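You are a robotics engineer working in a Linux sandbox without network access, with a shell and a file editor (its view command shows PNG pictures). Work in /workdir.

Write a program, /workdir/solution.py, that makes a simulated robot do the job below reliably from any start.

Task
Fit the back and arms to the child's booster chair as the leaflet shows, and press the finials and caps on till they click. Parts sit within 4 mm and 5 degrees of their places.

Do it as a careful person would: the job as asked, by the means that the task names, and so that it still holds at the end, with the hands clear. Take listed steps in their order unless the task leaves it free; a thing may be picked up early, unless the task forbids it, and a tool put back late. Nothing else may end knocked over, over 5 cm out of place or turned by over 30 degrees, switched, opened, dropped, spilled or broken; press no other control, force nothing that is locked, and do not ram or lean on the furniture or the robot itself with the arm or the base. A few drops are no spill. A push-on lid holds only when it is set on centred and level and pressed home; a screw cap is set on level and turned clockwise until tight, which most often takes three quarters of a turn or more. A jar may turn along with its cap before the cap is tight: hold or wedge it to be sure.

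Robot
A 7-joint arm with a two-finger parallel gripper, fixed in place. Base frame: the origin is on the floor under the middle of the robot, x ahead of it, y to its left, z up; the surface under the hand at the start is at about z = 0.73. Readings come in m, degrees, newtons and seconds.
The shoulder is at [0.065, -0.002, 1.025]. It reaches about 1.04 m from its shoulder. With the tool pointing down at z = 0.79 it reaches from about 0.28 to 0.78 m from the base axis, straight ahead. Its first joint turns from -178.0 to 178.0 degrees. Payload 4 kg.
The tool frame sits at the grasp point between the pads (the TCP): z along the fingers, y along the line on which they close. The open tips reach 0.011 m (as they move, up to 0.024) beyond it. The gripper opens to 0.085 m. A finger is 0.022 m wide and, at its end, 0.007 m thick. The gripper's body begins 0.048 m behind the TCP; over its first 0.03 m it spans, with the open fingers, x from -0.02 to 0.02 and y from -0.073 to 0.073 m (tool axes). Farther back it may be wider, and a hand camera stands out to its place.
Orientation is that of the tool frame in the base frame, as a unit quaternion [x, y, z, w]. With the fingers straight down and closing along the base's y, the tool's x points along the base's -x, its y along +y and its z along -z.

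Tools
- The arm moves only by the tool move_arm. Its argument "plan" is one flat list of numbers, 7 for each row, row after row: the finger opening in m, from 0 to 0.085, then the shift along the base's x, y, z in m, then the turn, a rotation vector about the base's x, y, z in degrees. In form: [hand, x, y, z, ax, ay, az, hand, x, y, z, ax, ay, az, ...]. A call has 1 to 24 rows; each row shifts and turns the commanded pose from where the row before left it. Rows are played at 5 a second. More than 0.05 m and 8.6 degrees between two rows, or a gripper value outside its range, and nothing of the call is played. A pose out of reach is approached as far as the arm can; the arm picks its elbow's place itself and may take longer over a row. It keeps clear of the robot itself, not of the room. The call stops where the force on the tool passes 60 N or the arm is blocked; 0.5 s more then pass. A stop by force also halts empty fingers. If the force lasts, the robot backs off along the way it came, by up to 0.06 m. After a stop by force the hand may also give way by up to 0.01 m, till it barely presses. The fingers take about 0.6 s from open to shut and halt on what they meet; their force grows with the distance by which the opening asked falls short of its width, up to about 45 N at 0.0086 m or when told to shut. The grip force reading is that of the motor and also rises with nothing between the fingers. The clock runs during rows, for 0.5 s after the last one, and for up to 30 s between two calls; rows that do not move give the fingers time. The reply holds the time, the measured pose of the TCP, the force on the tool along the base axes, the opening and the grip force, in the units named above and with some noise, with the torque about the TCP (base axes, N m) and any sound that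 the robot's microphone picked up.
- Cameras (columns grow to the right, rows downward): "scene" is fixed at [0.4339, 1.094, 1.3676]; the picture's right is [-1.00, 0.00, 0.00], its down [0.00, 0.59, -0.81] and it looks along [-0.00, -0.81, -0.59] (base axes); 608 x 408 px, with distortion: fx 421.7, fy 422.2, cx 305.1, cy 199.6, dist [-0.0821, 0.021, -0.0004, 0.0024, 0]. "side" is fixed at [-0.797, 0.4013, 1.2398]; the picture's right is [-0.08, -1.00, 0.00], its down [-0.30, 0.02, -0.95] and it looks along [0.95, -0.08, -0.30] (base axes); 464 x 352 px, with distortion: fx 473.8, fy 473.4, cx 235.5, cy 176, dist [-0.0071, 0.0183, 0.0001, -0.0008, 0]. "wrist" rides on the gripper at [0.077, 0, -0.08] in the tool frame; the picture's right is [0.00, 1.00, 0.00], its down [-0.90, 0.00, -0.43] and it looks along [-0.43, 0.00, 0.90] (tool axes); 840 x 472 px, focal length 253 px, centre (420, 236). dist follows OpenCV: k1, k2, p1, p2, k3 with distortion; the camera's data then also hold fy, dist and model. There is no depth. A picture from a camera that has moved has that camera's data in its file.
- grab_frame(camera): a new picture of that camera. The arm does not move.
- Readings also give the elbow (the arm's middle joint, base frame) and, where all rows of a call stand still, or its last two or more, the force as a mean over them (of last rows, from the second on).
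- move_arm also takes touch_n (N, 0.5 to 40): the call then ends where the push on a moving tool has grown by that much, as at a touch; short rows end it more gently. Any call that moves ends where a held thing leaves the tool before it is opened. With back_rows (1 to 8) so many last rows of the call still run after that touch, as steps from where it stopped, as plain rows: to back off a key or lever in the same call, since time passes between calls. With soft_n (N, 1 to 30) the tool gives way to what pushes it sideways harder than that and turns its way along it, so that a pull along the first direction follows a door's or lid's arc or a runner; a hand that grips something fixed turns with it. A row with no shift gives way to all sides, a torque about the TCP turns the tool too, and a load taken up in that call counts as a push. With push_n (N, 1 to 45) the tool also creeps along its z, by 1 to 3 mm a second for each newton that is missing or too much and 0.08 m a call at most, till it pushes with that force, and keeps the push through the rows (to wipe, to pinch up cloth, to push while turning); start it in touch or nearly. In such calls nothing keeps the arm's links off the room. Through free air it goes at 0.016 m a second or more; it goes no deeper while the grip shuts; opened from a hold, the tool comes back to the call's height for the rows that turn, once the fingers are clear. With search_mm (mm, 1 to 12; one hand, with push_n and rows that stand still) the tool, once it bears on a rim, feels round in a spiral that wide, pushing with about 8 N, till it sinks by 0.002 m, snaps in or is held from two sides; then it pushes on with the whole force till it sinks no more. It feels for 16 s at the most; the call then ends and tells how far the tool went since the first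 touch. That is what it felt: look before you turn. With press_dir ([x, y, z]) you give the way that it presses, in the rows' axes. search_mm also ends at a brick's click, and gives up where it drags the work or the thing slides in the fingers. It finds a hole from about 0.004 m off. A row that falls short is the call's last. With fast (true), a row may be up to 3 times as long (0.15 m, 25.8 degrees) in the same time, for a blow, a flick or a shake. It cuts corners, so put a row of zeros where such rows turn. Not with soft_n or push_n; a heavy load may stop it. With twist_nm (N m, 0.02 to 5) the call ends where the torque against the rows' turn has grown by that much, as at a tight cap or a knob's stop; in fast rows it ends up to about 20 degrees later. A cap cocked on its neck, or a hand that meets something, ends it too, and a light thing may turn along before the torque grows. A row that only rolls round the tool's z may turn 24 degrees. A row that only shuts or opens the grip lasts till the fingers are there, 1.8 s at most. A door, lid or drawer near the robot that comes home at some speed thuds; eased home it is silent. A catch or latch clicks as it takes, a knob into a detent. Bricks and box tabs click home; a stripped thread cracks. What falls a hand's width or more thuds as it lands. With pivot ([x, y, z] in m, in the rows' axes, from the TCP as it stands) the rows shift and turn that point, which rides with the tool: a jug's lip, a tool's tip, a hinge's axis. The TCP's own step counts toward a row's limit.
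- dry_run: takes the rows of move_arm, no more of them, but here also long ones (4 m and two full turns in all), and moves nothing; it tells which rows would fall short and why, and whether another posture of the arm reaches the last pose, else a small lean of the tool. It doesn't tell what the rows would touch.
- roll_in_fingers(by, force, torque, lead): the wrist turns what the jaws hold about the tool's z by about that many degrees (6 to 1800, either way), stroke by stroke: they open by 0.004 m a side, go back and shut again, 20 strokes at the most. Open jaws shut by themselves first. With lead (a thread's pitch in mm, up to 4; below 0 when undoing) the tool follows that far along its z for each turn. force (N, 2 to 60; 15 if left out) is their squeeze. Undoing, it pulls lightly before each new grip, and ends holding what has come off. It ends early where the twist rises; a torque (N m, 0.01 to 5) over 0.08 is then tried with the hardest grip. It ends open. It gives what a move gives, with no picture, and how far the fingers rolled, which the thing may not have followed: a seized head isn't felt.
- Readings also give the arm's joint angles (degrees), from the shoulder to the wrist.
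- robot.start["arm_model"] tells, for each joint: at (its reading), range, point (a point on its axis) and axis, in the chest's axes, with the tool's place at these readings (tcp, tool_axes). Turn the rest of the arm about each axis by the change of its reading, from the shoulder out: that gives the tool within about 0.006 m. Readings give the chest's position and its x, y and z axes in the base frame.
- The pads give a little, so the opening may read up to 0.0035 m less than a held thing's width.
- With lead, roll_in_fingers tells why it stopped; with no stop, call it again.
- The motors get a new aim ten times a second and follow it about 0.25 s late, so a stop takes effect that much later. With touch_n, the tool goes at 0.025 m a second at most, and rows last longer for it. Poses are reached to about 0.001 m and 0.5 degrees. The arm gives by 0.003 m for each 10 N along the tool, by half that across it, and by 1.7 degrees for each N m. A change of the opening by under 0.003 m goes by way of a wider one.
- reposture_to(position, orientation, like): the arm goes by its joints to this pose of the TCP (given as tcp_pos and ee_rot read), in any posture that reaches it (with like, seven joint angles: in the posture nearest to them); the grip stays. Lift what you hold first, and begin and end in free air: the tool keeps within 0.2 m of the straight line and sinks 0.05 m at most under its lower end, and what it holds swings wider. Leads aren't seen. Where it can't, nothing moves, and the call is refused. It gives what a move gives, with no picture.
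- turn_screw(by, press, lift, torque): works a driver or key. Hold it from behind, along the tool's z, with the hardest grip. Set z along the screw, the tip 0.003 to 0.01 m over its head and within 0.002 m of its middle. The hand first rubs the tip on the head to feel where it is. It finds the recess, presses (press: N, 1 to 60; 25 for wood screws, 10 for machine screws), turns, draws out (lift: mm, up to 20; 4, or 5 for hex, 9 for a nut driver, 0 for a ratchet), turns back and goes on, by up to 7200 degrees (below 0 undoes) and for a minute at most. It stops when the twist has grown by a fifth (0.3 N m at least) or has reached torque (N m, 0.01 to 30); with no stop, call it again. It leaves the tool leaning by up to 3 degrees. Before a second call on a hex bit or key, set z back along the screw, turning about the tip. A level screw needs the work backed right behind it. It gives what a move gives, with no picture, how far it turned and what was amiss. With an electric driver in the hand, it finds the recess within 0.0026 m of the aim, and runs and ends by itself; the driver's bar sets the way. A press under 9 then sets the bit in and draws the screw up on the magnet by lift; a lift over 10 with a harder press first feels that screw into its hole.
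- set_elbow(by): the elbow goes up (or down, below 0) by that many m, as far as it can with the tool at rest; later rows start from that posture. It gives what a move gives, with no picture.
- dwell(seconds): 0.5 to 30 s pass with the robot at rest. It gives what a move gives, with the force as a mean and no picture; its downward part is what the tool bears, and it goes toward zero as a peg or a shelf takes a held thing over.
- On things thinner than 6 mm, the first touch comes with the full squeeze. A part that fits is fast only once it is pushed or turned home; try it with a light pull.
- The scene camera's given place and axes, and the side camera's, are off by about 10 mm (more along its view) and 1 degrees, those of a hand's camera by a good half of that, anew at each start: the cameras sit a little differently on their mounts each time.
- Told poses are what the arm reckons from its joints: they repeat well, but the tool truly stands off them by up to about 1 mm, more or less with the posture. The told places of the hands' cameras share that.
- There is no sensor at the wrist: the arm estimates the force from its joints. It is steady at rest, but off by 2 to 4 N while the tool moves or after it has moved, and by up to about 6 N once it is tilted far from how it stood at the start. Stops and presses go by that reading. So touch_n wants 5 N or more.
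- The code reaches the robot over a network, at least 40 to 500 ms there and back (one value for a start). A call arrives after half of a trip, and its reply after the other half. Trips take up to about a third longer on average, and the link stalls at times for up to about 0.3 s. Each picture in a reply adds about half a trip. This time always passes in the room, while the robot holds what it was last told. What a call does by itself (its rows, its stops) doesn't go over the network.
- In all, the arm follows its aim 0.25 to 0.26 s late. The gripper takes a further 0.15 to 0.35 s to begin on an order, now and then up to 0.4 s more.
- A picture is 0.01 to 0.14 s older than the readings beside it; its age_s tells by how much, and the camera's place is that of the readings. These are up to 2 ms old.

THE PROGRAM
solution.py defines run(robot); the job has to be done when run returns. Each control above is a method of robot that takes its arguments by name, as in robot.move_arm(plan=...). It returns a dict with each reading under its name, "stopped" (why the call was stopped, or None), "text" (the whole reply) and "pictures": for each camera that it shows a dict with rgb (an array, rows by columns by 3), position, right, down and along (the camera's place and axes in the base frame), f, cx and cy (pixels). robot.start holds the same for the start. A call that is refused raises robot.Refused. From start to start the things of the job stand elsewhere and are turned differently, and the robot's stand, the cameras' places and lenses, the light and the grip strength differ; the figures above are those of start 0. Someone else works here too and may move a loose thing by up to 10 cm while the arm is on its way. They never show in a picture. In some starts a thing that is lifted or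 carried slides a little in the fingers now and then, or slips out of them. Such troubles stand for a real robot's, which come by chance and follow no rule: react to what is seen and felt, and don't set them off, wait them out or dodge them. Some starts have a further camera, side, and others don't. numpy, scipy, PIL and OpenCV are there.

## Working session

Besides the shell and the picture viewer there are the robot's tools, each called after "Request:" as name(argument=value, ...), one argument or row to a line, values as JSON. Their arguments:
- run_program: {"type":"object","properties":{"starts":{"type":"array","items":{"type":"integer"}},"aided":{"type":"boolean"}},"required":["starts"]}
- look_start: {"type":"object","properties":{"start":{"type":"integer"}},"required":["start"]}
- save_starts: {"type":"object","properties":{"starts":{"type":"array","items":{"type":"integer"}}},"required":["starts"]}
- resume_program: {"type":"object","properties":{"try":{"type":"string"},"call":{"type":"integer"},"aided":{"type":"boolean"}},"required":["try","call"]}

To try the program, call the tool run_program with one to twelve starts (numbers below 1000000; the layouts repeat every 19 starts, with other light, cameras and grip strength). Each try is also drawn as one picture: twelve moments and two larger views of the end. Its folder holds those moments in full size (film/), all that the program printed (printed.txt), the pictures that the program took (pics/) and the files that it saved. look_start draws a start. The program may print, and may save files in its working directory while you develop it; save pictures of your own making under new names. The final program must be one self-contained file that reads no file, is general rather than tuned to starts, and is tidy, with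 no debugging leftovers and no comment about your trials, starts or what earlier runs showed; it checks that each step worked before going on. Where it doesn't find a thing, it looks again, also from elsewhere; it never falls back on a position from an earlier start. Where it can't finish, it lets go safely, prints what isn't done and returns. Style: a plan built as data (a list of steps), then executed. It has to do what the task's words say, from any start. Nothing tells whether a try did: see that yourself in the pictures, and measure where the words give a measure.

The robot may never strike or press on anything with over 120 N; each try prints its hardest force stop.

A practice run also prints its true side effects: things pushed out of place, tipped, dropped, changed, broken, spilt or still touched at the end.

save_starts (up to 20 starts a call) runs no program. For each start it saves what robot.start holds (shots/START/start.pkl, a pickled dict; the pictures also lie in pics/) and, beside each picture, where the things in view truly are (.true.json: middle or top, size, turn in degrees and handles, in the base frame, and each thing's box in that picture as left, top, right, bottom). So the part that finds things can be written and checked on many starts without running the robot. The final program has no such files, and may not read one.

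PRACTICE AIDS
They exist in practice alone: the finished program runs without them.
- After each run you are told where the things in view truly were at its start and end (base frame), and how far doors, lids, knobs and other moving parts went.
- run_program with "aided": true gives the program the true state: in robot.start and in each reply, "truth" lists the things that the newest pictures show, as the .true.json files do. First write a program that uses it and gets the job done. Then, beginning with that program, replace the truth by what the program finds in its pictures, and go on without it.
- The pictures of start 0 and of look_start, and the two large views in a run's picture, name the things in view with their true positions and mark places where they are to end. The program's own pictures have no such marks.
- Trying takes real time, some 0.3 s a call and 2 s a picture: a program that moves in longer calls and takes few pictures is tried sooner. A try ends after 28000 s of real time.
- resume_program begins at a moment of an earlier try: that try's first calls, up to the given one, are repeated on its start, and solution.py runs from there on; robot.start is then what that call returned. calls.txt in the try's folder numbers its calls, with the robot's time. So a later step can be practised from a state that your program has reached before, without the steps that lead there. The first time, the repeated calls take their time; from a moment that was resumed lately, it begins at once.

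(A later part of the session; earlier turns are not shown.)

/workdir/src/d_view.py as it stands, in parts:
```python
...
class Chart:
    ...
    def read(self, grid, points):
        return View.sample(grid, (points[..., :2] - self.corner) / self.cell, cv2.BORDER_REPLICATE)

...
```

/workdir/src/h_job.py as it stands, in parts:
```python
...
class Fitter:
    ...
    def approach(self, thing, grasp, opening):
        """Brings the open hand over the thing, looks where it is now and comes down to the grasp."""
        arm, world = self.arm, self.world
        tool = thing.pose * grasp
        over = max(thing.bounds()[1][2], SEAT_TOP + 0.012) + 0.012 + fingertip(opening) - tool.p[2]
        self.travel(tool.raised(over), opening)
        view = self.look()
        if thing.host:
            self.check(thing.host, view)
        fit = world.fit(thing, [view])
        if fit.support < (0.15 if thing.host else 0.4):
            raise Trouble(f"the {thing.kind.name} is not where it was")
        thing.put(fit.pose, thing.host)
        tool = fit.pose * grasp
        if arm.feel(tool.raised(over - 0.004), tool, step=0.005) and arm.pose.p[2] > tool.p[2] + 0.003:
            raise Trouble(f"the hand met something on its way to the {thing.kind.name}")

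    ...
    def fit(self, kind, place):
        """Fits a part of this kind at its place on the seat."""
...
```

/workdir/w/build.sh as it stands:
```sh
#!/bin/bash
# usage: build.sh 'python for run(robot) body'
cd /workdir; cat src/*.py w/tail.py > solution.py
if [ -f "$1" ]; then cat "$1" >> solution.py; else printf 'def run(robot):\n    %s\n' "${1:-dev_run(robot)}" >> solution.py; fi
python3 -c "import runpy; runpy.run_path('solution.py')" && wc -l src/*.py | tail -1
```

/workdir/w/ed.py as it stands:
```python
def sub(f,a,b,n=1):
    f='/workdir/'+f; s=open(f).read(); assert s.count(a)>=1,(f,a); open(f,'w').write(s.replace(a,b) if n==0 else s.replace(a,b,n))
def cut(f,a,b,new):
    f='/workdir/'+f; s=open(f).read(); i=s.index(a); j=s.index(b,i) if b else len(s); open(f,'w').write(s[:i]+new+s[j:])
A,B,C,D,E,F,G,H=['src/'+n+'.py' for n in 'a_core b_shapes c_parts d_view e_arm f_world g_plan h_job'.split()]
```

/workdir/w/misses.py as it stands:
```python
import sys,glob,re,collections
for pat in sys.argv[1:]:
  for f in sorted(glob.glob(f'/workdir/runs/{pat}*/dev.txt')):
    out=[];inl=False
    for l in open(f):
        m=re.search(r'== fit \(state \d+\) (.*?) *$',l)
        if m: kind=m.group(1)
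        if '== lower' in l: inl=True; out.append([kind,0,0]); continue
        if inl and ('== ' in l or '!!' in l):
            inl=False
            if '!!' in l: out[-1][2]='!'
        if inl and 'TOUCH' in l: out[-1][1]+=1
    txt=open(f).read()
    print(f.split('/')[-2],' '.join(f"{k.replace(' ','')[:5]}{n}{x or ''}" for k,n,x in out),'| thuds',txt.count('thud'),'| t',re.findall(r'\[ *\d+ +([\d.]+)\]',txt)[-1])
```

View /workdir/w/a.png

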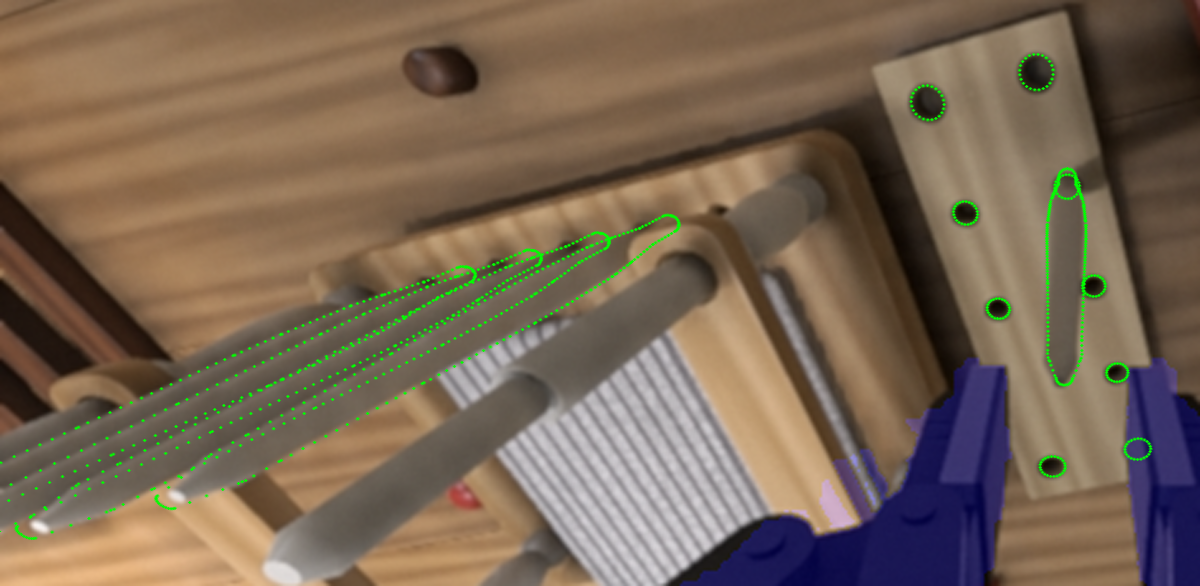

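```bash
cd /workdir/w; python3 - <<'E'
from ed import *
sub(H,"if fit.support < (0.15 if thing.host else 0.4):","if fit.support < 0.4 and not thing.host:")
E
cd ..; cat > w/stat.py <<'E'
import sys,glob,re
for d in sorted(glob.glob(f'/workdir/runs/{sys.argv[1]}_*')):
    L=open(d+'/dev.txt').read().splitlines()
    c=lambda s: sum(s in l for l in L)
    print(d.split('/')[-1], 'take',c('== take'),'lower',c('== lower'),'rearr',c('== rearrange'),'pull',c('== pull'),'search',c('== search'),'close',c('== look_closely'),'push',c('== push_home'),'drop',c('FORCED'),'pics',c(' PIC '),'|',L[-1][:11])
    for i,l in enumerate(L):
        if '!! ' in l and '!! ' not in L[i-1]: print('    ',l[:130])
E
python3 w/stat.py 026; python3 w/misses.py 026 | tail -20
```

```text
026_start12 take 17 lower 16 rearr 3 pull 2 search 2 close 0 push 0 drop 0 pics 126 | [353 600.2]
026_start2 take 17 lower 16 rearr 0 pull 0 search 1 close 1 push 0 drop 0 pics 114 | [315 590.9]
     [187 352.0] !!  take the spindle is not where it was
026_start42 take 19 lower 16 rearr 4 pull 1 search 1 close 0 push 0 drop 0 pics 112 | [333 597.9]
026_start9 take 16 lower 16 rearr 0 pull 0 search 0 close 0 push 0 drop 0 pics 105 | [293 496.3]
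026_start12 backp0 backp1 armpo1 armpo1 armre0 armre1 spind0 spind0 spind1 spind0 spind1 crest0 finia1 finia1 cap1 cap1 | thuds 0 | t 600.2
026_start2 backp0 backp0 armpo0 armpo1 armre1 armre1 spind1 spind0 spind0 spind0 spind1 crest1 finia0 finia1 cap1 cap1 | thuds 0 | t 590.9
026_start42 backp0 backp0 armpo1 armpo1 armre1 armre1 spind1 spind1 spind0 spind0 spind0 crest1 finia1 finia1 cap1 cap1 | thuds 0 | t 597.9
026_start9 backp0 backp0 armpo1 armpo1 armre1 armre1 spind0 spind2 spind1 spind1 spind1 crest0 finia1 finia0 cap1 cap1 | thuds 0 | t 496.3
```

```bash
cd /workdir; w/build.sh
```

```text
 1839 total
```

Request:
run_program(
  starts=[100,101,102,103,105,106,108,109,110,111,112,113],
)

```text
start 100: the program ran to its end; ended at 579 s after 347 calls; force stops 0; side effects: none; picture: runs/027_start100/film.png
truly, at the start (base frame, m): booster chair seat middle [0.459, 0.592, 0.759], turned -124.0 degrees; chair back post middle [0.633, 0.449, 0.844], turned -42.0 degrees; chair back post middle [0.598, 0.481, 0.844], turned -42.0 degrees; chair arm post middle [0.5, 0.299, 0.795], turned -42.0 degrees; chair arm post middle [0.464, 0.331, 0.795], turned -42.0 degrees; chair spindle middle [0.6, 0.411, 0.826], turned -42.0 degrees; chair spindle middle [0.564, 0.443, 0.826], turned -42.0 degrees; chair spindle middle [0.567, 0.374, 0.826], turned -42.0 degrees; chair spindle middle [0.531, 0.406, 0.826], turned -42.0 degrees; chair spindle middle [0.533, 0.337, 0.826], turned -42.0 degrees; chair armrest middle [0.148, 0.675, 0.736], turned 77.0 degrees; chair armrest middle [0.305, 0.774, 0.736], turned -62.0 degrees; red crest rail middle [0.685, 0.383, 0.747], turned -144.0 degrees; red chair finial middle [0.283, 0.444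, 0.741], turned -151.0 degrees; red chair finial middle [0.404, 0.297, 0.741], turned 108.0 degrees; dark armrest cap middle [0.232, 0.488, 0.738], turned -164.0 degrees
truly, at the end (base frame, m): booster chair seat middle [0.371, 0.458, 0.759], turned -124.0 degrees; chair back post middle [0.386, 0.317, 0.864], turned -36.0 degrees; chair back post middle [0.508, 0.496, 0.864], turned -36.0 degrees; chair arm post middle [0.262, 0.402, 0.815], turned -7.0 degrees; chair arm post middle [0.383, 0.58, 0.815], turned -20.0 degrees; chair spindle middle [0.406, 0.347, 0.846], turned -169.0 degrees; chair spindle middle [0.487, 0.466, 0.846], turned -35.0 degrees; chair spindle middle [0.426, 0.377, 0.846], turned -49.0 degrees; chair spindle middle [0.467, 0.436, 0.846], turned -35.0 degrees; chair spindle middle [0.447, 0.407, 0.846], turned -34.0 degrees; chair armrest middle [0.44, 0.542, 0.857], turned -124.0 degrees; chair armrest middle [0.318, 0.363, 0.857], turned -124.0 degrees; red crest rail middle [0.447, 0.407, 0.943], turned -124.0 degrees; red chair finial middle [0.386, 0.317, 0.971], turned -173.0 degrees; red chair finial middle [0.508, 0.496, 0.971], turned 86.0 degrees; dark armrest cap middle [0.383, 0.58, 0.872], turned -170.0 degrees
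The arm post at 108 mm is not clearly seen in its place.
finished 578.8

start 101: the program ran to its end; ended at 539 s after 331 calls; force stops 0; side effects: none; picture: runs/027_start101/film.png
truly, at the start (base frame, m): booster chair seat middle [0.472, 0.514, 0.759], turned -137.0 degrees; chair back post middle [0.635, 0.344, 0.844], turned -53.0 degrees; chair back post middle [0.606, 0.382, 0.844], turned -53.0 degrees; chair arm post middle [0.476, 0.223, 0.795], turned -53.0 degrees; chair arm post middle [0.447, 0.261, 0.795], turned -53.0 degrees; chair spindle middle [0.596, 0.314, 0.826], turned -53.0 degrees; chair spindle middle [0.566, 0.352, 0.826], turned -53.0 degrees; chair spindle middle [0.556, 0.284, 0.826], turned -53.0 degrees; chair spindle middle [0.527, 0.322, 0.826], turned -53.0 degrees; chair spindle middle [0.516, 0.253, 0.826], turned -53.0 degrees; chair armrest middle [0.447, 0.769, 0.736], turned -42.0 degrees; chair armrest middle [0.325, 0.73, 0.736], turned -41.0 degrees; red crest rail middle [0.661, 0.239, 0.747], turned -135.0 degrees; red chair finial middle [0.337, 0.358, 0.741], turned -47.0 degrees; red chair finial middle [0.161, 0.53, 0.741], turned 78.0 degrees; dark armrest cap middle [0.213, 0.483, 0.738], turned 17.0 degrees
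truly, at the end (base frame, m): booster chair seat middle [0.393, 0.435, 0.759], turned -136.0 degrees; chair back post middle [0.379, 0.294, 0.864], turned -32.0 degrees; chair back post middle [0.535, 0.443, 0.864], turned -15.0 degrees; chair arm post middle [0.275, 0.402, 0.815], turned -16.0 degrees; chair arm post middle [0.431, 0.551, 0.815], turned -32.0 degrees; chair spindle middle [0.405, 0.318, 0.846], turned -77.0 degrees; chair spindle middle [0.509, 0.418, 0.846], turned -61.0 degrees; chair spindle middle [0.483, 0.393, 0.846], turned -47.0 degrees; chair spindle middle [0.431, 0.343, 0.846], turned -77.0 degrees; chair spindle middle [0.457, 0.368, 0.846], turned -31.0 degrees; chair armrest middle [0.322, 0.353, 0.857], turned -136.0 degrees; chair armrest middle [0.478, 0.502, 0.857], turned -136.0 degrees; red crest rail middle [0.457, 0.368, 0.943], turned -136.0 degrees; red chair finial middle [0.535, 0.443, 0.971], turned -63.0 degrees; red chair finial middle [0.379, 0.294, 0.971], turned 32.0 degrees; dark armrest cap middle [0.275, 0.402, 0.872], turned -14.0 degrees
finished 539.0

start 102: the program ran to its end; ended at 572 s after 305 calls; force stops 0; side effects: none; picture: runs/027_start102/film.png
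truly, at the start (base frame, m): booster chair seat middle [0.711, 0.098, 0.759], turned -91.0 degrees; chair back post middle [0.785, -0.119, 0.844], turned -74.0 degrees; chair back post middle [0.771, -0.073, 0.844], turned -74.0 degrees; chair arm post middle [0.593, -0.175, 0.795], turned -74.0 degrees; chair arm post middle [0.579, -0.129, 0.795], turned -74.0 degrees; chair spindle middle [0.737, -0.133, 0.826], turned -74.0 degrees; chair spindle middle [0.723, -0.087, 0.826], turned -74.0 degrees; chair spindle middle [0.689, -0.147, 0.826], turned -74.0 degrees; chair spindle middle [0.675, -0.101, 0.826], turned -74.0 degrees; chair spindle middle [0.641, -0.161, 0.826], turned -74.0 degrees; chair armrest middle [0.777, 0.274, 0.736], turned -82.0 degrees; chair armrest middle [0.698, 0.355, 0.736], turned -83.0 degrees; red crest rail middle [0.649, -0.241, 0.747], turned -6.0 degrees; red chair finial middle [0.546, 0.075, 0.741], turned -172.0 degrees; red chair finial middle [0.513, 0.266, 0.741], turned -114.0 degrees; dark armrest cap middle [0.495, -0.042, 0.738], turned 122.0 degrees
truly, at the end (base frame, m): booster chair seat middle [0.614, 0.1, 0.759], turned -91.0 degrees; chair back post middle [0.704, -0.01, 0.864], turned -61.0 degrees; chair back post middle [0.708, 0.206, 0.864], turned -46.0 degrees; chair arm post middle [0.554, -0.007, 0.815], turned -58.0 degrees; chair arm post middle [0.558, 0.209, 0.815], turned -28.0 degrees; chair spindle middle [0.705, 0.026, 0.846], turned -136.0 degrees; chair spindle middle [0.707, 0.17, 0.846], turned -1.0 degrees; chair spindle middle [0.706, 0.098, 0.846], turned -46.0 degrees; chair spindle middle [0.707, 0.134, 0.846], turned -2.0 degrees; chair spindle middle [0.705, 0.062, 0.846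], turned -1.0 degrees; chair armrest middle [0.622, -0.009, 0.857], turned -91.0 degrees; chair armrest middle [0.626, 0.208, 0.857], turned -91.0 degrees; red crest rail middle [0.649, -0.241, 0.747], turned -6.0 degrees; red chair finial middle [0.495, -0.128, 0.741], turned -143.0 degrees; red chair finial middle [0.513, 0.266, 0.741], turned -114.0 degrees; dark armrest cap middle [0.485, -0.072, 0.738], turned 52.0 degrees
Trying to fit the crest rail at 0 mm: the hand met something on its way to the crest rail.
Trying to fit the crest rail at 0 mm: the hand met something on its way to the crest rail.
Trying to fit the crest rail at 0 mm: the hand met something on its way to the crest rail.
Trying to fit the crest rail at 0 mm: the hand met something on its way to the crest rail.
GAVE UP at step 14 572.4

start 103: the program ran to its end; ended at 597 s after 292 calls; force stops 0; side effects: none; picture: runs/027_start103/film.png
truly, at the start (base frame, m): booster chair seat middle [0.374, 0.442, 0.759], turned -45.0 degrees; chair back post middle [0.623, 0.361, 0.844], turned -44.0 degrees; chair back post middle [0.589, 0.395, 0.844], turned -44.0 degrees; chair arm post middle [0.483, 0.218, 0.795], turned -44.0 degrees; chair arm post middle [0.449, 0.252, 0.795], turned -44.0 degrees; chair spindle middle [0.588, 0.326, 0.826], turned -44.0 degrees; chair spindle middle [0.554, 0.359, 0.826], turned -44.0 degrees; chair spindle middle [0.553, 0.29, 0.826], turned -44.0 degrees; chair spindle middle [0.519, 0.323, 0.826], turned -44.0 degrees; chair spindle middle [0.518, 0.254, 0.826], turned -44.0 degrees; chair armrest middle [0.537, 0.533, 0.736], turned -147.0 degrees; chair armrest middle [0.343, 0.746, 0.736], turned -47.0 degrees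; red crest rail middle [0.611, 0.24, 0.747], turned 33.0 degrees; red chair finial middle [0.13, 0.545, 0.741], turned 91.0 degrees; red chair finial middle [0.177, 0.37, 0.741], turned 151.0 degrees; dark armrest cap middle [0.212, 0.537, 0.738], turned 18.0 degrees
truly, at the end (base frame, m): booster chair seat middle [0.374, 0.442, 0.759], turned -45.0 degrees; chair back post middle [0.516, 0.43, 0.864], turned -30.0 degrees; chair back post middle [0.364, 0.584, 0.864], turned 0.0 degrees; chair arm post middle [0.409, 0.325, 0.815], turned -15.0 degrees; chair arm post middle [0.257, 0.478, 0.815], turned 1.0 degrees; chair spindle middle [0.389, 0.558, 0.846], turned -76.0 degrees; chair spindle middle [0.49, 0.456, 0.846], turned 30.0 degrees; chair spindle middle [0.44, 0.507, 0.846], turned -16.0 degrees; chair spindle middle [0.415, 0.532, 0.846], turned 29.0 degrees; chair spindle middle [0.465, 0.481, 0.846], turned 29.0 degrees; chair armrest middle [0.457, 0.373, 0.857], turned -45.0 degrees; chair armrest middle [0.306, 0.526, 0.857], turned -45.0 degrees; red crest rail middle [0.44, 0.507, 0.943], turned 135.0 degrees; red chair finial middle [0.364, 0.584, 0.971], turned 60.0 degrees; red chair finial middle [0.516, 0.43, 0.971], turned 105.0 degrees; dark armrest cap middle [0.409, 0.325, 0.872], turned -42.0 degrees
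finished 596.1

start 105: the program ran to its end; ended at 742 s after 373 calls; force stops 0; side effects: none; picture: runs/027_start105/film.png
truly, at the start (base frame, m): booster chair seat middle [0.404, 0.454, 0.759], turned -43.0 degrees; chair back post middle [0.601, 0.31, 0.844], turned -47.0 degrees; chair back post middle [0.568, 0.345, 0.844], turned -47.0 degrees; chair arm post middle [0.455, 0.173, 0.795], turned -47.0 degrees; chair arm post middle [0.422, 0.208, 0.795], turned -47.0 degrees; chair spindle middle [0.564, 0.276, 0.826], turned -47.0 degrees; chair spindle middle [0.531, 0.311, 0.826], turned -47.0 degrees; chair spindle middle [0.528, 0.241, 0.826], turned -47.0 degrees; chair spindle middle [0.495, 0.276, 0.826], turned -47.0 degrees; chair spindle middle [0.492, 0.207, 0.826], turned -47.0 degrees; chair armrest middle [0.325, 0.621, 0.736], turned -43.0 degrees; chair armrest middle [0.124, 0.577, 0.736], turned 111.0 degrees; red crest rail middle [0.596, 0.193, 0.747], turned -134.0 degrees; red chair finial middle [0.191, 0.388, 0.741], turned -158.0 degrees; red chair finial middle [0.437, 0.658, 0.741], turned -84.0 degrees; dark armrest cap middle [0.195, 0.496, 0.738], turned 85.0 degrees
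truly, at the end (base frame, m): booster chair seat middle [0.404, 0.454, 0.759], turned -43.0 degrees; chair back post middle [0.546, 0.449, 0.864], turned -28.0 degrees; chair back post middle [0.387, 0.595, 0.864], turned 3.0 degrees; chair arm post middle [0.444, 0.338, 0.815], turned -28.0 degrees; chair arm post middle [0.285, 0.485, 0.815], turned -12.0 degrees; chair spindle middle [0.413, 0.571, 0.846], turned 46.0 degrees; chair spindle middle [0.44, 0.546, 0.846], turned -73.0 degrees; chair spindle middle [0.493, 0.497, 0.846], turned 32.0 degrees; chair spindle middle [0.466, 0.522, 0.846], turned -28.0 degrees; chair spindle middle [0.519, 0.473, 0.846], turned 32.0 degrees; chair armrest middle [0.49, 0.388, 0.857], turned -43.0 degrees; chair armrest middle [0.331, 0.534, 0.857], turned -43.0 degrees; red crest rail middle [0.466, 0.522, 0.943], turned 137.0 degrees; red chair finial middle [0.546, 0.449, 0.971], turned -126.0 degrees; red chair finial middle [0.387, 0.595, 0.971], turned -81.0 degrees; dark armrest cap middle [0.444, 0.338, 0.872], turned 14.0 degrees
Trying to fit the crest rail at 0 mm: the hand met something on its way to the crest rail.
Trying to fit the crest rail at 0 mm: the hand met something on its way to the crest rail.
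Trying to fit the crest rail at 0 mm: the hand met something on its way to the crest rail.
finished 741.5

start 106: the program ran to its end; ended at 626 s after 324 calls; force stops 0; side effects: none; picture: runs/027_start106/film.png
truly, at the start (base frame, m): booster chair seat middle [0.308, 0.466, 0.759], turned -45.0 degrees; chair back post middle [0.589, 0.356, 0.844], turned -48.0 degrees; chair back post middle [0.557, 0.392, 0.844], turned -48.0 degrees; chair arm post middle [0.441, 0.222, 0.795], turned -48.0 degrees; chair arm post middle [0.409, 0.258, 0.795], turned -48.0 degrees; chair spindle middle [0.552, 0.323, 0.826], turned -48.0 degrees; chair spindle middle [0.52, 0.358, 0.826], turned -48.0 degrees; chair spindle middle [0.515, 0.289, 0.826], turned -48.0 degrees; chair spindle middle [0.483, 0.325, 0.826], turned -48.0 degrees; chair spindle middle [0.478, 0.256, 0.826], turned -48.0 degrees; chair armrest middle [0.302, 0.696, 0.736], turned -42.0 degrees; chair armrest middle [0.223, 0.732, 0.736], turned -42.0 degrees; red crest rail middle [0.544, 0.552, 0.747], turned -25.0 degrees; red chair finial middle [0.142, 0.583, 0.741], turned 173.0 degrees; red chair finial middle [0.362, 0.619, 0.741], turned 161.0 degrees; dark armrest cap middle [0.179, 0.365, 0.738], turned -118.0 degrees
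truly, at the end (base frame, m): booster chair seat middle [0.265, 0.425, 0.759], turned -45.0 degrees; chair back post middle [0.254, 0.566, 0.864], turned 32.0 degrees; chair back post middle [0.406, 0.413, 0.864], turned -44.0 degrees; chair arm post middle [0.3, 0.307, 0.815], turned -32.0 degrees; chair arm post middle [0.148, 0.461, 0.815], turned -15.0 degrees; chair spindle middle [0.28, 0.541, 0.846], turned -90.0 degrees; chair spindle middle [0.381, 0.439, 0.846], turned 15.0 degrees; chair spindle middle [0.305, 0.515, 0.846], turned 29.0 degrees; chair spindle middle [0.356, 0.464, 0.846], turned 14.0 degrees; chair spindle middle [0.33, 0.49, 0.846], turned -15.0 degrees; chair armrest middle [0.196, 0.509, 0.857], turned -45.0 degrees; chair armrest middle [0.348, 0.355, 0.857], turned -45.0 degrees; red crest rail middle [0.33, 0.49, 0.943], turned -45.0 degrees; red chair finial middle [0.406, 0.413, 0.971], turned 159.0 degrees; red chair finial middle [0.254, 0.566, 0.971], turned 180.0 degrees; dark armrest cap middle [0.148, 0.461, 0.872], turned -117.0 degrees
finished 625.3

start 108: the program ran to its end; ended at 696 s after 371 calls; force stops 0; side effects: none; picture: runs/027_start108/film.png
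truly, at the start (base frame, m): booster chair seat middle [0.535, 0.451, 0.759], turned 47.0 degrees; chair back post middle [0.637, 0.234, 0.844], turned -48.0 degrees; chair back post middle [0.605, 0.27, 0.844], turned -48.0 degrees; chair arm post middle [0.488, 0.1, 0.795], turned -48.0 degrees; chair arm post middle [0.456, 0.136, 0.795], turned -48.0 degrees; chair spindle middle [0.599, 0.2, 0.826], turned -48.0 degrees; chair spindle middle [0.567, 0.236, 0.826], turned -48.0 degrees; chair spindle middle [0.562, 0.167, 0.826], turned -48.0 degrees; chair spindle middle [0.53, 0.203, 0.826], turned -48.0 degrees; chair spindle middle [0.525, 0.134, 0.826], turned -48.0 degrees; chair armrest middle [0.465, 0.631, 0.736], turned 136.0 degrees; chair armrest middle [0.389, 0.668, 0.736], turned -36.0 degrees; red crest rail middle [0.753, 0.187, 0.747], turned 52.0 degrees; red chair finial middle [0.594, 0.079, 0.741], turned 140.0 degrees; red chair finial middle [0.327, 0.329, 0.741], turned -106.0 degrees; dark armrest cap middle [0.647, 0.326, 0.738], turned 67.0 degrees
truly, at the end (base frame, m): booster chair seat middle [0.456, 0.368, 0.759], turned 47.0 degrees; chair back post middle [0.315, 0.352, 0.864], turned 3.0 degrees; chair back post middle [0.462, 0.51, 0.864], turned -29.0 degrees; chair arm post middle [0.425, 0.25, 0.815], turned -27.0 degrees; chair arm post middle [0.572, 0.408, 0.815], turned -26.0 degrees; chair spindle middle [0.438, 0.484, 0.846], turned -13.0 degrees; chair spindle middle [0.389, 0.431, 0.846], turned -28.0 degrees; chair spindle middle [0.34, 0.378, 0.846], turned 17.0 degrees; chair spindle middle [0.364, 0.405, 0.846], turned 2.0 degrees; chair spindle middle [0.413, 0.457, 0.846], turned 2.0 degrees; chair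 armrest middle [0.523, 0.454, 0.857], turned 47.0 degrees; chair armrest middle [0.375, 0.296, 0.857], turned 47.0 degrees; red crest rail middle [0.389, 0.431, 0.943], turned 47.0 degrees; red chair finial middle [0.315, 0.352, 0.971], turned -174.0 degrees; red chair finial middle [0.462, 0.51, 0.971], turned 33.0 degrees; dark armrest cap middle [0.425, 0.25, 0.872], turned 84.0 degrees
Trying to draw the seat within reach: the finial is not between the fingers.
Trying to fit the crest rail at 0 mm: the hand met something on its way to the crest rail.
The arm post at -108 mm is not clearly seen in its place.
finished 696.0

start 109: the program ran to its end; ended at 514 s after 308 calls; force stops 0; side effects: none; picture: runs/027_start109/film.png
truly, at the start (base frame, m): booster chair seat middle [0.401, 0.404, 0.759], turned -44.0 degrees; chair back post middle [0.69, 0.325, 0.844], turned -54.0 degrees; chair back post middle [0.662, 0.364, 0.844], turned -54.0 degrees; chair arm post middle [0.528, 0.208, 0.795], turned -54.0 degrees; chair arm post middle [0.5, 0.247, 0.795], turned -54.0 degrees; chair spindle middle [0.65, 0.296, 0.826], turned -54.0 degrees; chair spindle middle [0.622, 0.335, 0.826], turned -54.0 degrees; chair spindle middle [0.609, 0.267, 0.826], turned -54.0 degrees; chair spindle middle [0.581, 0.306, 0.826], turned -54.0 degrees; chair spindle middle [0.569, 0.237, 0.826], turned -54.0 degrees; chair armrest middle [0.259, 0.576, 0.736], turned 134.0 degrees; chair armrest middle [0.438, 0.659, 0.736], turned -133.0 degrees; red crest rail middle [0.637, 0.171, 0.747], turned -134.0 degrees; red chair finial middle [0.42, 0.158, 0.741], turned 175.0 degrees; red chair finial middle [0.131, 0.439, 0.741], turned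 173.0 degrees; dark armrest cap middle [0.485, 0.075, 0.738], turned -179.0 degrees
truly, at the end (base frame, m): booster chair seat middle [0.401, 0.404, 0.759], turned -44.0 degrees; chair back post middle [0.543, 0.395, 0.864], turned -30.0 degrees; chair back post middle [0.388, 0.545, 0.864], turned 2.0 degrees; chair arm post middle [0.438, 0.287, 0.815], turned -45.0 degrees; chair arm post middle [0.283, 0.437, 0.815], turned -29.0 degrees; chair spindle middle [0.517, 0.42, 0.846], turned 29.0 degrees; chair spindle middle [0.414, 0.52, 0.846], turned -90.0 degrees; chair spindle middle [0.465, 0.47, 0.846], turned -30.0 degrees; chair spindle middle [0.491, 0.444, 0.846], turned 15.0 degrees; chair spindle middle [0.44, 0.495, 0.846], turned 31.0 degrees; chair armrest middle [0.33, 0.486, 0.857], turned -44.0 degrees; chair armrest middle [0.486, 0.335, 0.857], turned -44.0 degrees; red crest rail middle [0.466, 0.47, 0.943], turned -44.0 degrees; red chair finial middle [0.543, 0.395, 0.971], turned 175.0 degrees; red chair finial middle [0.388, 0.545, 0.971], turned 160.0 degrees; dark armrest cap middle [0.283, 0.437, 0.872], turned -134.0 degrees
finished 514.2

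start 110: the program ran to its end; ended at 521 s after 317 calls; force stops 0; side effects: none; picture: runs/027_start110/film.png
truly, at the start (base frame, m): booster chair seat middle [0.462, 0.543, 0.759], turned -139.0 degrees; chair back post middle [0.642, 0.373, 0.844], turned -47.0 degrees; chair back post middle [0.61, 0.408, 0.844], turned -47.0 degrees; chair arm post middle [0.495, 0.237, 0.795], turned -47.0 degrees; chair arm post middle [0.463, 0.273, 0.795], turned -47.0 degrees; chair spindle middle [0.606, 0.339, 0.826], turned -47.0 degrees; chair spindle middle [0.573, 0.374, 0.826], turned -47.0 degrees; chair spindle middle [0.569, 0.305, 0.826], turned -47.0 degrees; chair spindle middle [0.536, 0.34, 0.826], turned -47.0 degrees; chair spindle middle [0.532, 0.271, 0.826], turned -47.0 degrees; chair armrest middle [0.406, 0.773, 0.736], turned -45.0 degrees; chair armrest middle [0.237, 0.639, 0.736], turned 133.0 degrees; red crest rail middle [0.644, 0.238, 0.747], turned 47.0 degrees; red chair finial middle [0.275, 0.589, 0.741], turned -86.0 degrees; red chair finial middle [0.357, 0.396, 0.741], turned 96.0 degrees; dark armrest cap middle [0.375, 0.268, 0.738], turned -69.0 degrees
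truly, at the end (base frame, m): booster chair seat middle [0.381, 0.471, 0.759], turned -140.0 degrees; chair back post middle [0.358, 0.331, 0.864], turned -19.0 degrees; chair back post middle [0.523, 0.471, 0.864], turned -18.0 degrees; chair arm post middle [0.261, 0.446, 0.815], turned -5.0 degrees; chair arm post middle [0.426, 0.586, 0.815], turned -19.0 degrees; chair spindle middle [0.413, 0.378, 0.846], turned -5.0 degrees; chair spindle middle [0.495, 0.448, 0.846], turned -51.0 degrees; chair spindle middle [0.44, 0.401, 0.846], turned -36.0 degrees; chair spindle middle [0.385, 0.355, 0.846], turned -20.0 degrees; chair spindle middle [0.468, 0.424, 0.846], turned -20.0 degrees; chair armrest middle [0.305, 0.394, 0.857], turned -140.0 degrees; chair armrest middle [0.47, 0.534, 0.857], turned -140.0 degrees; red crest rail middle [0.44, 0.401, 0.943], turned 40.0 degrees; red chair finial middle [0.358, 0.332, 0.971], turned -131.0 degrees; red chair finial middle [0.523, 0.471, 0.971], turned 77.0 degrees; dark armrest cap middle [0.261, 0.446, 0.872], turned 17.0 degrees
finished 521.1

start 111: the program ran to its end; ended at 665 s after 354 calls; force stops 0; side effects: none; picture: runs/027_start111/film.png
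truly, at the start (base frame, m): booster chair seat middle [0.506, 0.364, 0.759], turned -47.0 degrees; chair back post middle [0.725, 0.26, 0.844], turned -43.0 degrees; chair back post middle [0.69, 0.292, 0.844], turned -43.0 degrees; chair arm post middle [0.589, 0.113, 0.795], turned -43.0 degrees; chair arm post middle [0.553, 0.146, 0.795], turned -43.0 degrees; chair spindle middle [0.691, 0.223, 0.826], turned -43.0 degrees; chair spindle middle [0.655, 0.256, 0.826], turned -43.0 degrees; chair spindle middle [0.657, 0.186, 0.826], turned -43.0 degrees; chair spindle middle [0.621, 0.219, 0.826], turned -43.0 degrees; chair spindle middle [0.623, 0.15, 0.826], turned -43.0 degrees; chair armrest middle [0.528, 0.698, 0.736], turned -46.0 degrees; chair armrest middle [0.641, 0.537, 0.736], turned -148.0 degrees; red crest rail middle [0.711, 0.119, 0.747], turned -138.0 degrees; red chair finial middle [0.301, 0.508, 0.741], turned -84.0 degrees; red chair finial middle [0.363, 0.289, 0.741], turned -1.0 degrees; dark armrest cap middle [0.468, 0.153, 0.738], turned -90.0 degrees
truly, at the end (base frame, m): booster chair seat middle [0.489, 0.348, 0.759], turned -47.0 degrees; chair back post middle [0.63, 0.332, 0.864], turned -34.0 degrees; chair back post middle [0.483, 0.49, 0.864], turned -16.0 degrees; chair arm post middle [0.52, 0.23, 0.815], turned -32.0 degrees; chair arm post middle [0.373, 0.388, 0.815], turned -3.0 degrees; chair spindle middle [0.605, 0.358, 0.846], turned 43.0 degrees; chair spindle middle [0.507, 0.464, 0.846], turned -77.0 degrees; chair spindle middle [0.556, 0.411, 0.846], turned -17.0 degrees; chair spindle middle [0.532, 0.437, 0.846], turned 43.0 degrees; chair spindle middle [0.581, 0.384, 0.846], turned -78.0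 degrees; chair armrest middle [0.422, 0.434, 0.857], turned -47.0 degrees; chair armrest middle [0.569, 0.276, 0.857], turned -47.0 degrees; red crest rail middle [0.556, 0.411, 0.943], turned 133.0 degrees; red chair finial middle [0.483, 0.49, 0.971], turned -86.0 degrees; red chair finial middle [0.629, 0.332, 0.971], turned 61.0 degrees; dark armrest cap middle [0.52, 0.23, 0.872], turned 28.0 degrees
finished 664.7

start 112: the program ran to its end; ended at 529 s after 334 calls; force stops 0; side effects: none; picture: runs/027_start112/film.png
truly, at the start (base frame, m): booster chair seat middle [0.687, 0.089, 0.759], turned -171.0 degrees; chair back post middle [0.716, -0.145, 0.844], turned -89.0 degrees; chair back post middle [0.715, -0.097, 0.844], turned -89.0 degrees; chair arm post middle [0.516, -0.149, 0.795], turned -89.0 degrees; chair arm post middle [0.515, -0.101, 0.795], turned -89.0 degrees; chair spindle middle [0.666, -0.146, 0.826], turned -89.0 degrees; chair spindle middle [0.665, -0.098, 0.826], turned -89.0 degrees; chair spindle middle [0.616, -0.147, 0.826], turned -89.0 degrees; chair spindle middle [0.615, -0.099, 0.826], turned -89.0 degrees; chair spindle middle [0.566, -0.148, 0.826], turned -89.0 degrees; chair armrest middle [0.62, 0.267, 0.736], turned -96.0 degrees; chair armrest middle [0.717, 0.348, 0.736], turned 80.0 degrees; red crest rail middle [0.582, -0.227, 0.747], turned 2.0 degrees; red chair finial middle [0.557, 0.388, 0.741], turned -176.0 degrees; red chair finial middle [0.469, 0.067, 0.741], turned 132.0 degrees; dark armrest cap middle [0.392, 0.105, 0.738], turned -171.0 degrees
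truly, at the end (base frame, m): booster chair seat middle [0.593, 0.073, 0.759], turned -170.0 degrees; chair back post middle [0.502, -0.037, 0.864], turned -81.0 degrees; chair back post middle [0.715, 0.0, 0.864], turned -65.0 degrees; chair arm post middle [0.477, 0.111, 0.815], turned -64.0 degrees; chair arm post middle [0.69, 0.148, 0.815], turned -66.0 degrees; chair spindle middle [0.68, -0.006, 0.846], turned -80.0 degrees; chair spindle middle [0.644, -0.012, 0.846], turned -80.0 degrees; chair spindle middle [0.538, -0.03, 0.846], turned -96.0 degrees; chair spindle middle [0.609, -0.018, 0.846], turned -80.0 degrees; chair spindle middle [0.573, -0.024, 0.846], turned -96.0 degrees; chair armrest middle [0.702, 0.081, 0.857], turned -170.0 degrees; chair armrest middle [0.489, 0.044, 0.857], turned -170.0 degrees; red crest rail middle [0.609, -0.018, 0.943], turned 10.0 degrees; red chair finial middle [0.715, 0.0, 0.971], turned 135.0 degrees; red chair finial middle [0.502, -0.037, 0.971], turned 106.0 degrees; dark armrest cap middle [0.477, 0.111, 0.872], turned 169.0 degrees
The arm post at 108 mm is not clearly seen in its place.
finished 529.1

start 113: the program ran to its end; ended at 762 s after 400 calls; force stops 0; side effects: booster arm post0 on the floor; picture: runs/027_start113/film.png
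truly, at the start (base frame, m): booster chair seat middle [0.376, 0.498, 0.759], turned -44.0 degrees; chair back post middle [0.587, 0.385, 0.844], turned -49.0 degrees; chair back post middle [0.555, 0.421, 0.844], turned -49.0 degrees; chair arm post middle [0.437, 0.252, 0.795], turned -49.0 degrees; chair arm post middle [0.405, 0.288, 0.795], turned -49.0 degrees; chair spindle middle [0.55, 0.352, 0.826], turned -49.0 degrees; chair spindle middle [0.518, 0.388, 0.826], turned -49.0 degrees; chair spindle middle [0.512, 0.318, 0.826], turned -49.0 degrees; chair spindle middle [0.48, 0.354, 0.826], turned -49.0 degrees; chair spindle middle [0.475, 0.285, 0.826], turned -49.0 degrees; chair armrest middle [0.373, 0.739, 0.736], turned -144.0 degrees; chair armrest middle [0.195, 0.638, 0.736], turned 145.0 degrees; red crest rail middle [0.603, 0.278, 0.747], turned 43.0 degrees; red chair finial middle [0.19, 0.426, 0.741], turned -147.0 degrees; red chair finial middle [0.337, 0.279, 0.741], turned 161.0 degrees; dark armrest cap middle [0.394, 0.222, 0.738], turned 43.0 degrees
truly, at the end (base frame, m): booster chair seat middle [0.359, 0.479, 0.759], turned -43.0 degrees; chair back post middle [0.569, 0.402, 0.826], turned -23.0 degrees; chair back post middle [0.391, 0.511, 0.874], turned -28.0 degrees; chair arm post middle [0.099, 0.479, 0.012], turned 24.0 degrees; chair arm post middle [0.241, 0.508, 0.816], turned -11.0 degrees; chair spindle middle [0.475, 0.496, 0.846], turned 16.0 degrees; chair spindle middle [0.37, 0.595, 0.846], turned 34.0 degrees; chair spindle middle [0.396, 0.57, 0.846], turned 35.0 degrees; chair spindle middle [0.449, 0.521, 0.846], turned 16.0 degrees; chair spindle middle [0.422, 0.546, 0.846], turned -32.0 degrees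; chair armrest middle [0.521, 0.345, 0.796], turned -36.0 degrees; chair armrest middle [0.309, 0.509, 0.865], turned -86.0 degrees; red crest rail middle [0.472, 0.419, 0.922], turned 148.0 degrees; red chair finial middle [0.38, 0.462, 0.97], turned -153.0 degrees; red chair finial middle [0.337, 0.28, 0.741], turned 158.0 degrees; dark armrest cap middle [0.394, 0.222, 0.738], turned 43.0 degrees
Trying to fit the finial at 108 mm: the seat is not where it was.
Trying to fit the finial at 108 mm: the seat is not where it was.
Trying to fit the finial at 108 mm: the seat is not where it was.
Trying to fit the finial at 108 mm: the seat is not where it was.
GAVE UP at step 16 762.3
```

```bash
cd /workdir; python3 w/stat.py 027 | cut -c1-120; grep -n '== fit\|== lower\|!! ' runs/027_start113/dev.txt | tail -22
```

```text
027_start100 take 19 lower 16 rearr 3 pull 2 search 2 close 0 push 0 drop 0 pics 117 | [347 578.8]
027_start101 take 19 lower 16 rearr 3 pull 1 search 1 close 0 push 0 drop 0 pics 111 | [331 539.0]
027_start102 take 17 lower 11 rearr 2 pull 1 search 4 close 3 push 0 drop 0 pics 107 | [305 572.4]
     [237 430.1] !!  take the hand met something on its way to the crest rail
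     [259 479.5] !!  take the hand met something on its way to the crest rail
     [281 524.5] !!  take the hand met something on its way to the crest rail
     [303 569.8] !!  take the hand met something on its way to the crest rail
027_start103 take 16 lower 16 rearr 0 pull 0 search 0 close 0 push 0 drop 0 pics 104 | [292 596.1]
027_start105 take 21 lower 16 rearr 2 pull 0 search 3 close 3 push 0 drop 0 pics 131 | [373 741.5]
     [223 441.6] !!  take the hand met something on its way to the crest rail
     [245 495.2] !!  take the hand met something on its way to the crest rail
     [267 545.4] !!  take the hand met something on its way to the crest rail
027_start106 take 17 lower 16 rearr 2 pull 1 search 1 close 1 push 0 drop 0 pics 114 | [324 625.3]
027_start108 take 19 lower 16 rearr 2 pull 1 search 3 close 2 push 0 drop 0 pics 132 | [371 696.0]
     [ 19  52.8] !!  take the finial is not between the fingers
     [263 497.6] !!  take the hand met something on its way to the crest rail
027_start109 take 16 lower 16 rearr 1 pull 1 search 1 close 0 push 0 drop 0 pics 108 | [308 514.2]
027_start110 take 17 lower 16 rearr 1 pull 1 search 1 close 0 push 0 drop 0 pics 110 | [317 521.1]
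027_start111 take 17 lower 16 rearr 2 pull 2 search 2 close 0 push 0 drop 0 pics 127 | [354 664.7]
027_start112 take 18 lower 16 rearr 2 pull 1 search 1 close 0 push 0 drop 0 pics 116 | [334 529.1]
027_start113 take 18 lower 17 rearr 1 pull 1 search 4 close 1 push 0 drop 0 pics 150 | [400 762.3]
     [334 636.7] !!  lower the seat is not where it was
     [369 712.5] !!  lower the seat is not where it was
     [382 731.4] !!  lower the seat is not where it was
     [395 751.6] !!  lower the seat is not where it was
590:[308 587.9] == fit (state 93) finial 
599:[314 603.5] == lower (state 96) seat 
620:[323 614.9] == fit (state 100) finial 
629:[329 630.6] == lower (state 103) seat 
640:[334 636.7] !!  lower the seat is not where it was
641:[334 636.7] !!  set_down the seat is not where it was
642:[334 636.7] !!  fit the seat is not where it was
687:[367 704.2] == fit (state 107) finial 
691:[368 712.5] == lower (state 110) seat 
694:[369 712.5] !!  lower the seat is not where it was
695:[369 712.5] !!  set_down the seat is not where it was
696:[369 712.5] !!  fit the seat is not where it was
711:[380 727.7] == fit (state 113) finial 
715:[381 731.4] == lower (state 116) seat 
718:[382 731.4] !!  lower the seat is not where it was
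719:[382 731.4] !!  set_down the seat is not where it was
720:[382 731.4] !!  fit the seat is not where it was
735:[393 748.0] == fit (state 119) finial 
739:[394 751.6] == lower (state 122) seat 
742:[395 751.6] !!  lower the seat is not where it was
743:[395 751.6] !!  set_down the seat is not where it was
744:[395 751.6] !!  fit the seat is not where it was
```

View /workdir/runs/027_start113/film.png

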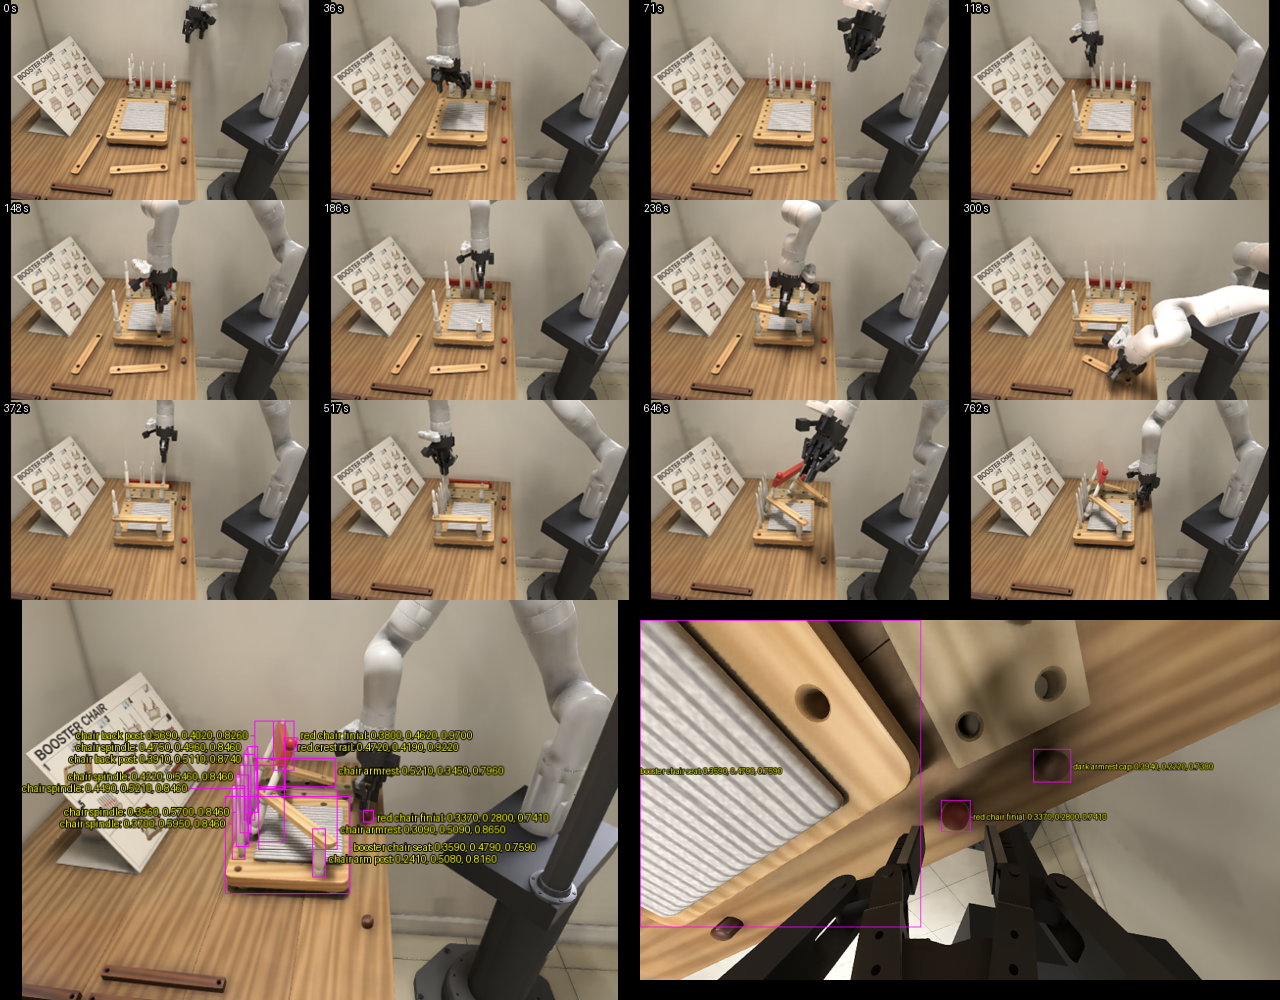

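```bash
cd /workdir; sed -n '596,650p' runs/027_start113/dev.txt | cut -c1-190
```

```text
[313 599.5]   move 3  [0.4446 0.7976] [ 73 -58  10   0] F [3.4, -1.4, -1.8] T [0.03, 0.57, 0.21] gap 23.3
[313 599.5] == set_down (state 95) cost 2.1 finial 0 seat
[314 603.5]   move 13  [0.6794 1.0157] [65 -4 10  0] F [2.9, -1.8, -0.4] T [0.22, 0.56, -0.03] gap 23.3
[314 603.5] == lower (state 96) seat 
[315 603.5] PIC 114 wrist
[315 603.5]     fit chair  sup 0.58 n 763 [-0.1  0.  -1.4  0.1 -0.1 -0. ] lean 0.1
[315 603.5]     held finial sup 0.91 ends 0.80 n 23 pads [-0.6 -0.7 -0.6] origin [-0.6 -0.7 -0.6] [-0. -0.  0.] lean 0.2 z 0.9892
[316 606.3]   move 7 {'touch_n': 9.0} [0.6804 1.0025] [66 -4 10  0] F [3.5, -2.5, -0.1] T [0.44, 0.74, 0.05] gap 23.3
[317 606.3] PIC 115 wrist
[317 606.3]     fit chair  sup 0.55 n 802 [ 0.6 -0.2 -1.2  0.  -0.  -0. ] lean 0.0
[317 606.3]     held finial sup 0.75 ends 0.76 n 17 pads [0.1 0.5 0.2] origin [0.1 0.5 0.2] [0. 0. 0.] lean 0.2 z 0.9759
[318 609.7]   move 10 {'touch_n': 9.0} [0.6811 0.9859] [65 -4 10  0] F [0.6, -0.2, 6.9] T [0.1, 0.38, -0.01] gap 22.9 heard: snap
[319 609.7] PIC 116 wrist
[319 609.7]     fit chair  sup 0.55 n 811 [-0.5  0.1 -1.6 -0.1 -0.1 -0.2] lean 0.1
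[319 609.7]     held finial sup 0.89 ends 0.84 n 18 pads [-0.1 -0.1  0.2] origin [-0.1 -0.1  0.2] [-0.  0. -0.] lean 0.4 z 0.9591
[319 609.7] == press (state 97) seat  0
[320 611.8]   move 4 {'touch_n': 10.0} [0.6817 0.9858] [65 -4 11  0] F [-0.2, -0.6, 12.8] T [0.04, 0.18, -0.04] gap 22.9
[320 611.8] == let_go (state 98)  seat
[321 613.7]   move 1  [0.6819 0.9858] [65 -4 11  0] F [1.0, -2.3, 0.4] T [0.41, 0.26, -0.04] gap 40.7
[322 614.9]   move 2  [0.6807 1.0125] [65 -4 10  0] F [2.3, -1.2, -1.1] T [0.17, 0.58, -0.13] gap 40.7
[322 614.9] == verify (state 99) finial
[323 614.9] PIC 117 wrist
[323 614.9]     fit chair  sup 0.62 n 816 [-0.1  0.  -1.3  0.   0.1  0.1] lean 0.1
[323 614.9]     fit chair  sup 0.62 n 816 [-0.   0.  -1.3 -0.   0.1 -0. ] lean 0.1
[323 614.9] == fit (state 100) finial 
[323 614.9] == take (state 101) cost 2.2 finial 0 None
[324 619.7]   move 12  [0.3927 0.8224] [ 45 -30   0   0] F [1.9, 0.8, -0.2] T [-0.03, 0.45, -0.1] gap 36.6
[325 619.7] PIC 118 wrist
[326 623.8]   move 14 {'touch_n': 8.0} [0.3922 0.7569] [ 45 -30   0   0] F [3.1, -1.6, 0.9] T [0.07, 0.69, -0.01] gap 36.6
[327 625.2]   move 1  [0.392  0.7569] [ 45 -30   0   0] F [3.2, -2.3, -0.6] T [0.15, 0.64, 0.0] gap 22.9
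[328 626.7]   move 3  [0.3926 0.7976] [ 45 -30   0   0] F [2.2, -1.9, -1.8] T [0.38, 0.47, -0.09] gap 22.9
[328 626.7] == set_down (state 102) cost 2.2 finial 0 seat
[329 630.6]   move 13  [0.6461 1.0162] [47 15  0  0] F [2.4, 0.5, -0.7] T [-0.16, 0.47, 0.02] gap 22.6
[329 630.6] == lower (state 103) seat 
[330 630.6] PIC 119 wrist
[330 630.6]     fit chair  sup 0.45 n 1034 [ 0.  -0.6 -1.1 -0.2  0.3  0.3] lean 0.3
[330 630.6]     held finial sup 0.90 ends 0.82 n 20 pads [ 0.3 -0.4  0.2] origin [ 0.3 -0.4  0.2] [ 0.  0. -0.] lean 0.1 z 0.9891
[331 633.3]   move 7 {'touch_n': 9.0} [0.647  1.0025] [47 15  0  0] F [2.8, -1.3, -1.5] T [0.12, 0.48, -0.02] gap 22.6
[332 633.3] PIC 120 wrist
[332 633.3]     fit chair  sup 0.42 n 1027 [ 0.2 -1.  -1.2 -0.3  0.2 -0.4] lean 0.3
[332 633.3]     held finial sup 0.75 ends 0.72 n 20 pads [-0.2  0.1 -0.3] origin [-0.2  0.1 -0.3] [ 0.  0. -0.] lean 0.0 z 0.9757
[333 636.7]   move 10 {'touch_n': 9.0} [0.6458 0.9852] [47 15  0  0] F [2.4, -2.2, 4.9] T [0.08, 0.54, 0.09] gap 22.6 heard: snap
[334 636.7] PIC 121 wrist
[334 636.7]     fit chair  sup 0.40 n 1034 [-0.3  0.6 -1.1 -0.2  0.1  0.2] lean 0.3
[334 636.7] !!  lower the seat is not where it was
[334 636.7] !!  set_down the seat is not where it was
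[334 636.7] !!  fit the seat is not where it was
[334 636.7] == recover (state 104)
[335 638.6]   move 3  [0.6455 1.0396] [47 15  0  0] F [2.3, -0.5, -4.6] T [0.06, 0.14, -0.01] gap 22.6
[335 638.6] == search (state 105)
[336 641.1]   move 6  [0.4094 1.0748] [38  0 15  0] F [1.1, 0.5, 0.1] T [0.03, 0.08, 0.03] gap 22.6 heard: pop, pop, thud
[337 641.1] PIC 122 wrist
[338 643.2]   move 4  [0.5505 1.0804] [41  0 30  0] F [1.0, -2.6, -2.0] T [0.35, -0.15, 0.16] gap 22.6 heard: thud
[339 643.2] PIC 123 wrist
[340 646.0]   move 8  [0.5497 1.0793] [78  0 30  0] F [2.0, -1.8, -0.3] T [0.31, 0.3, 0.21] gap 22.6
```

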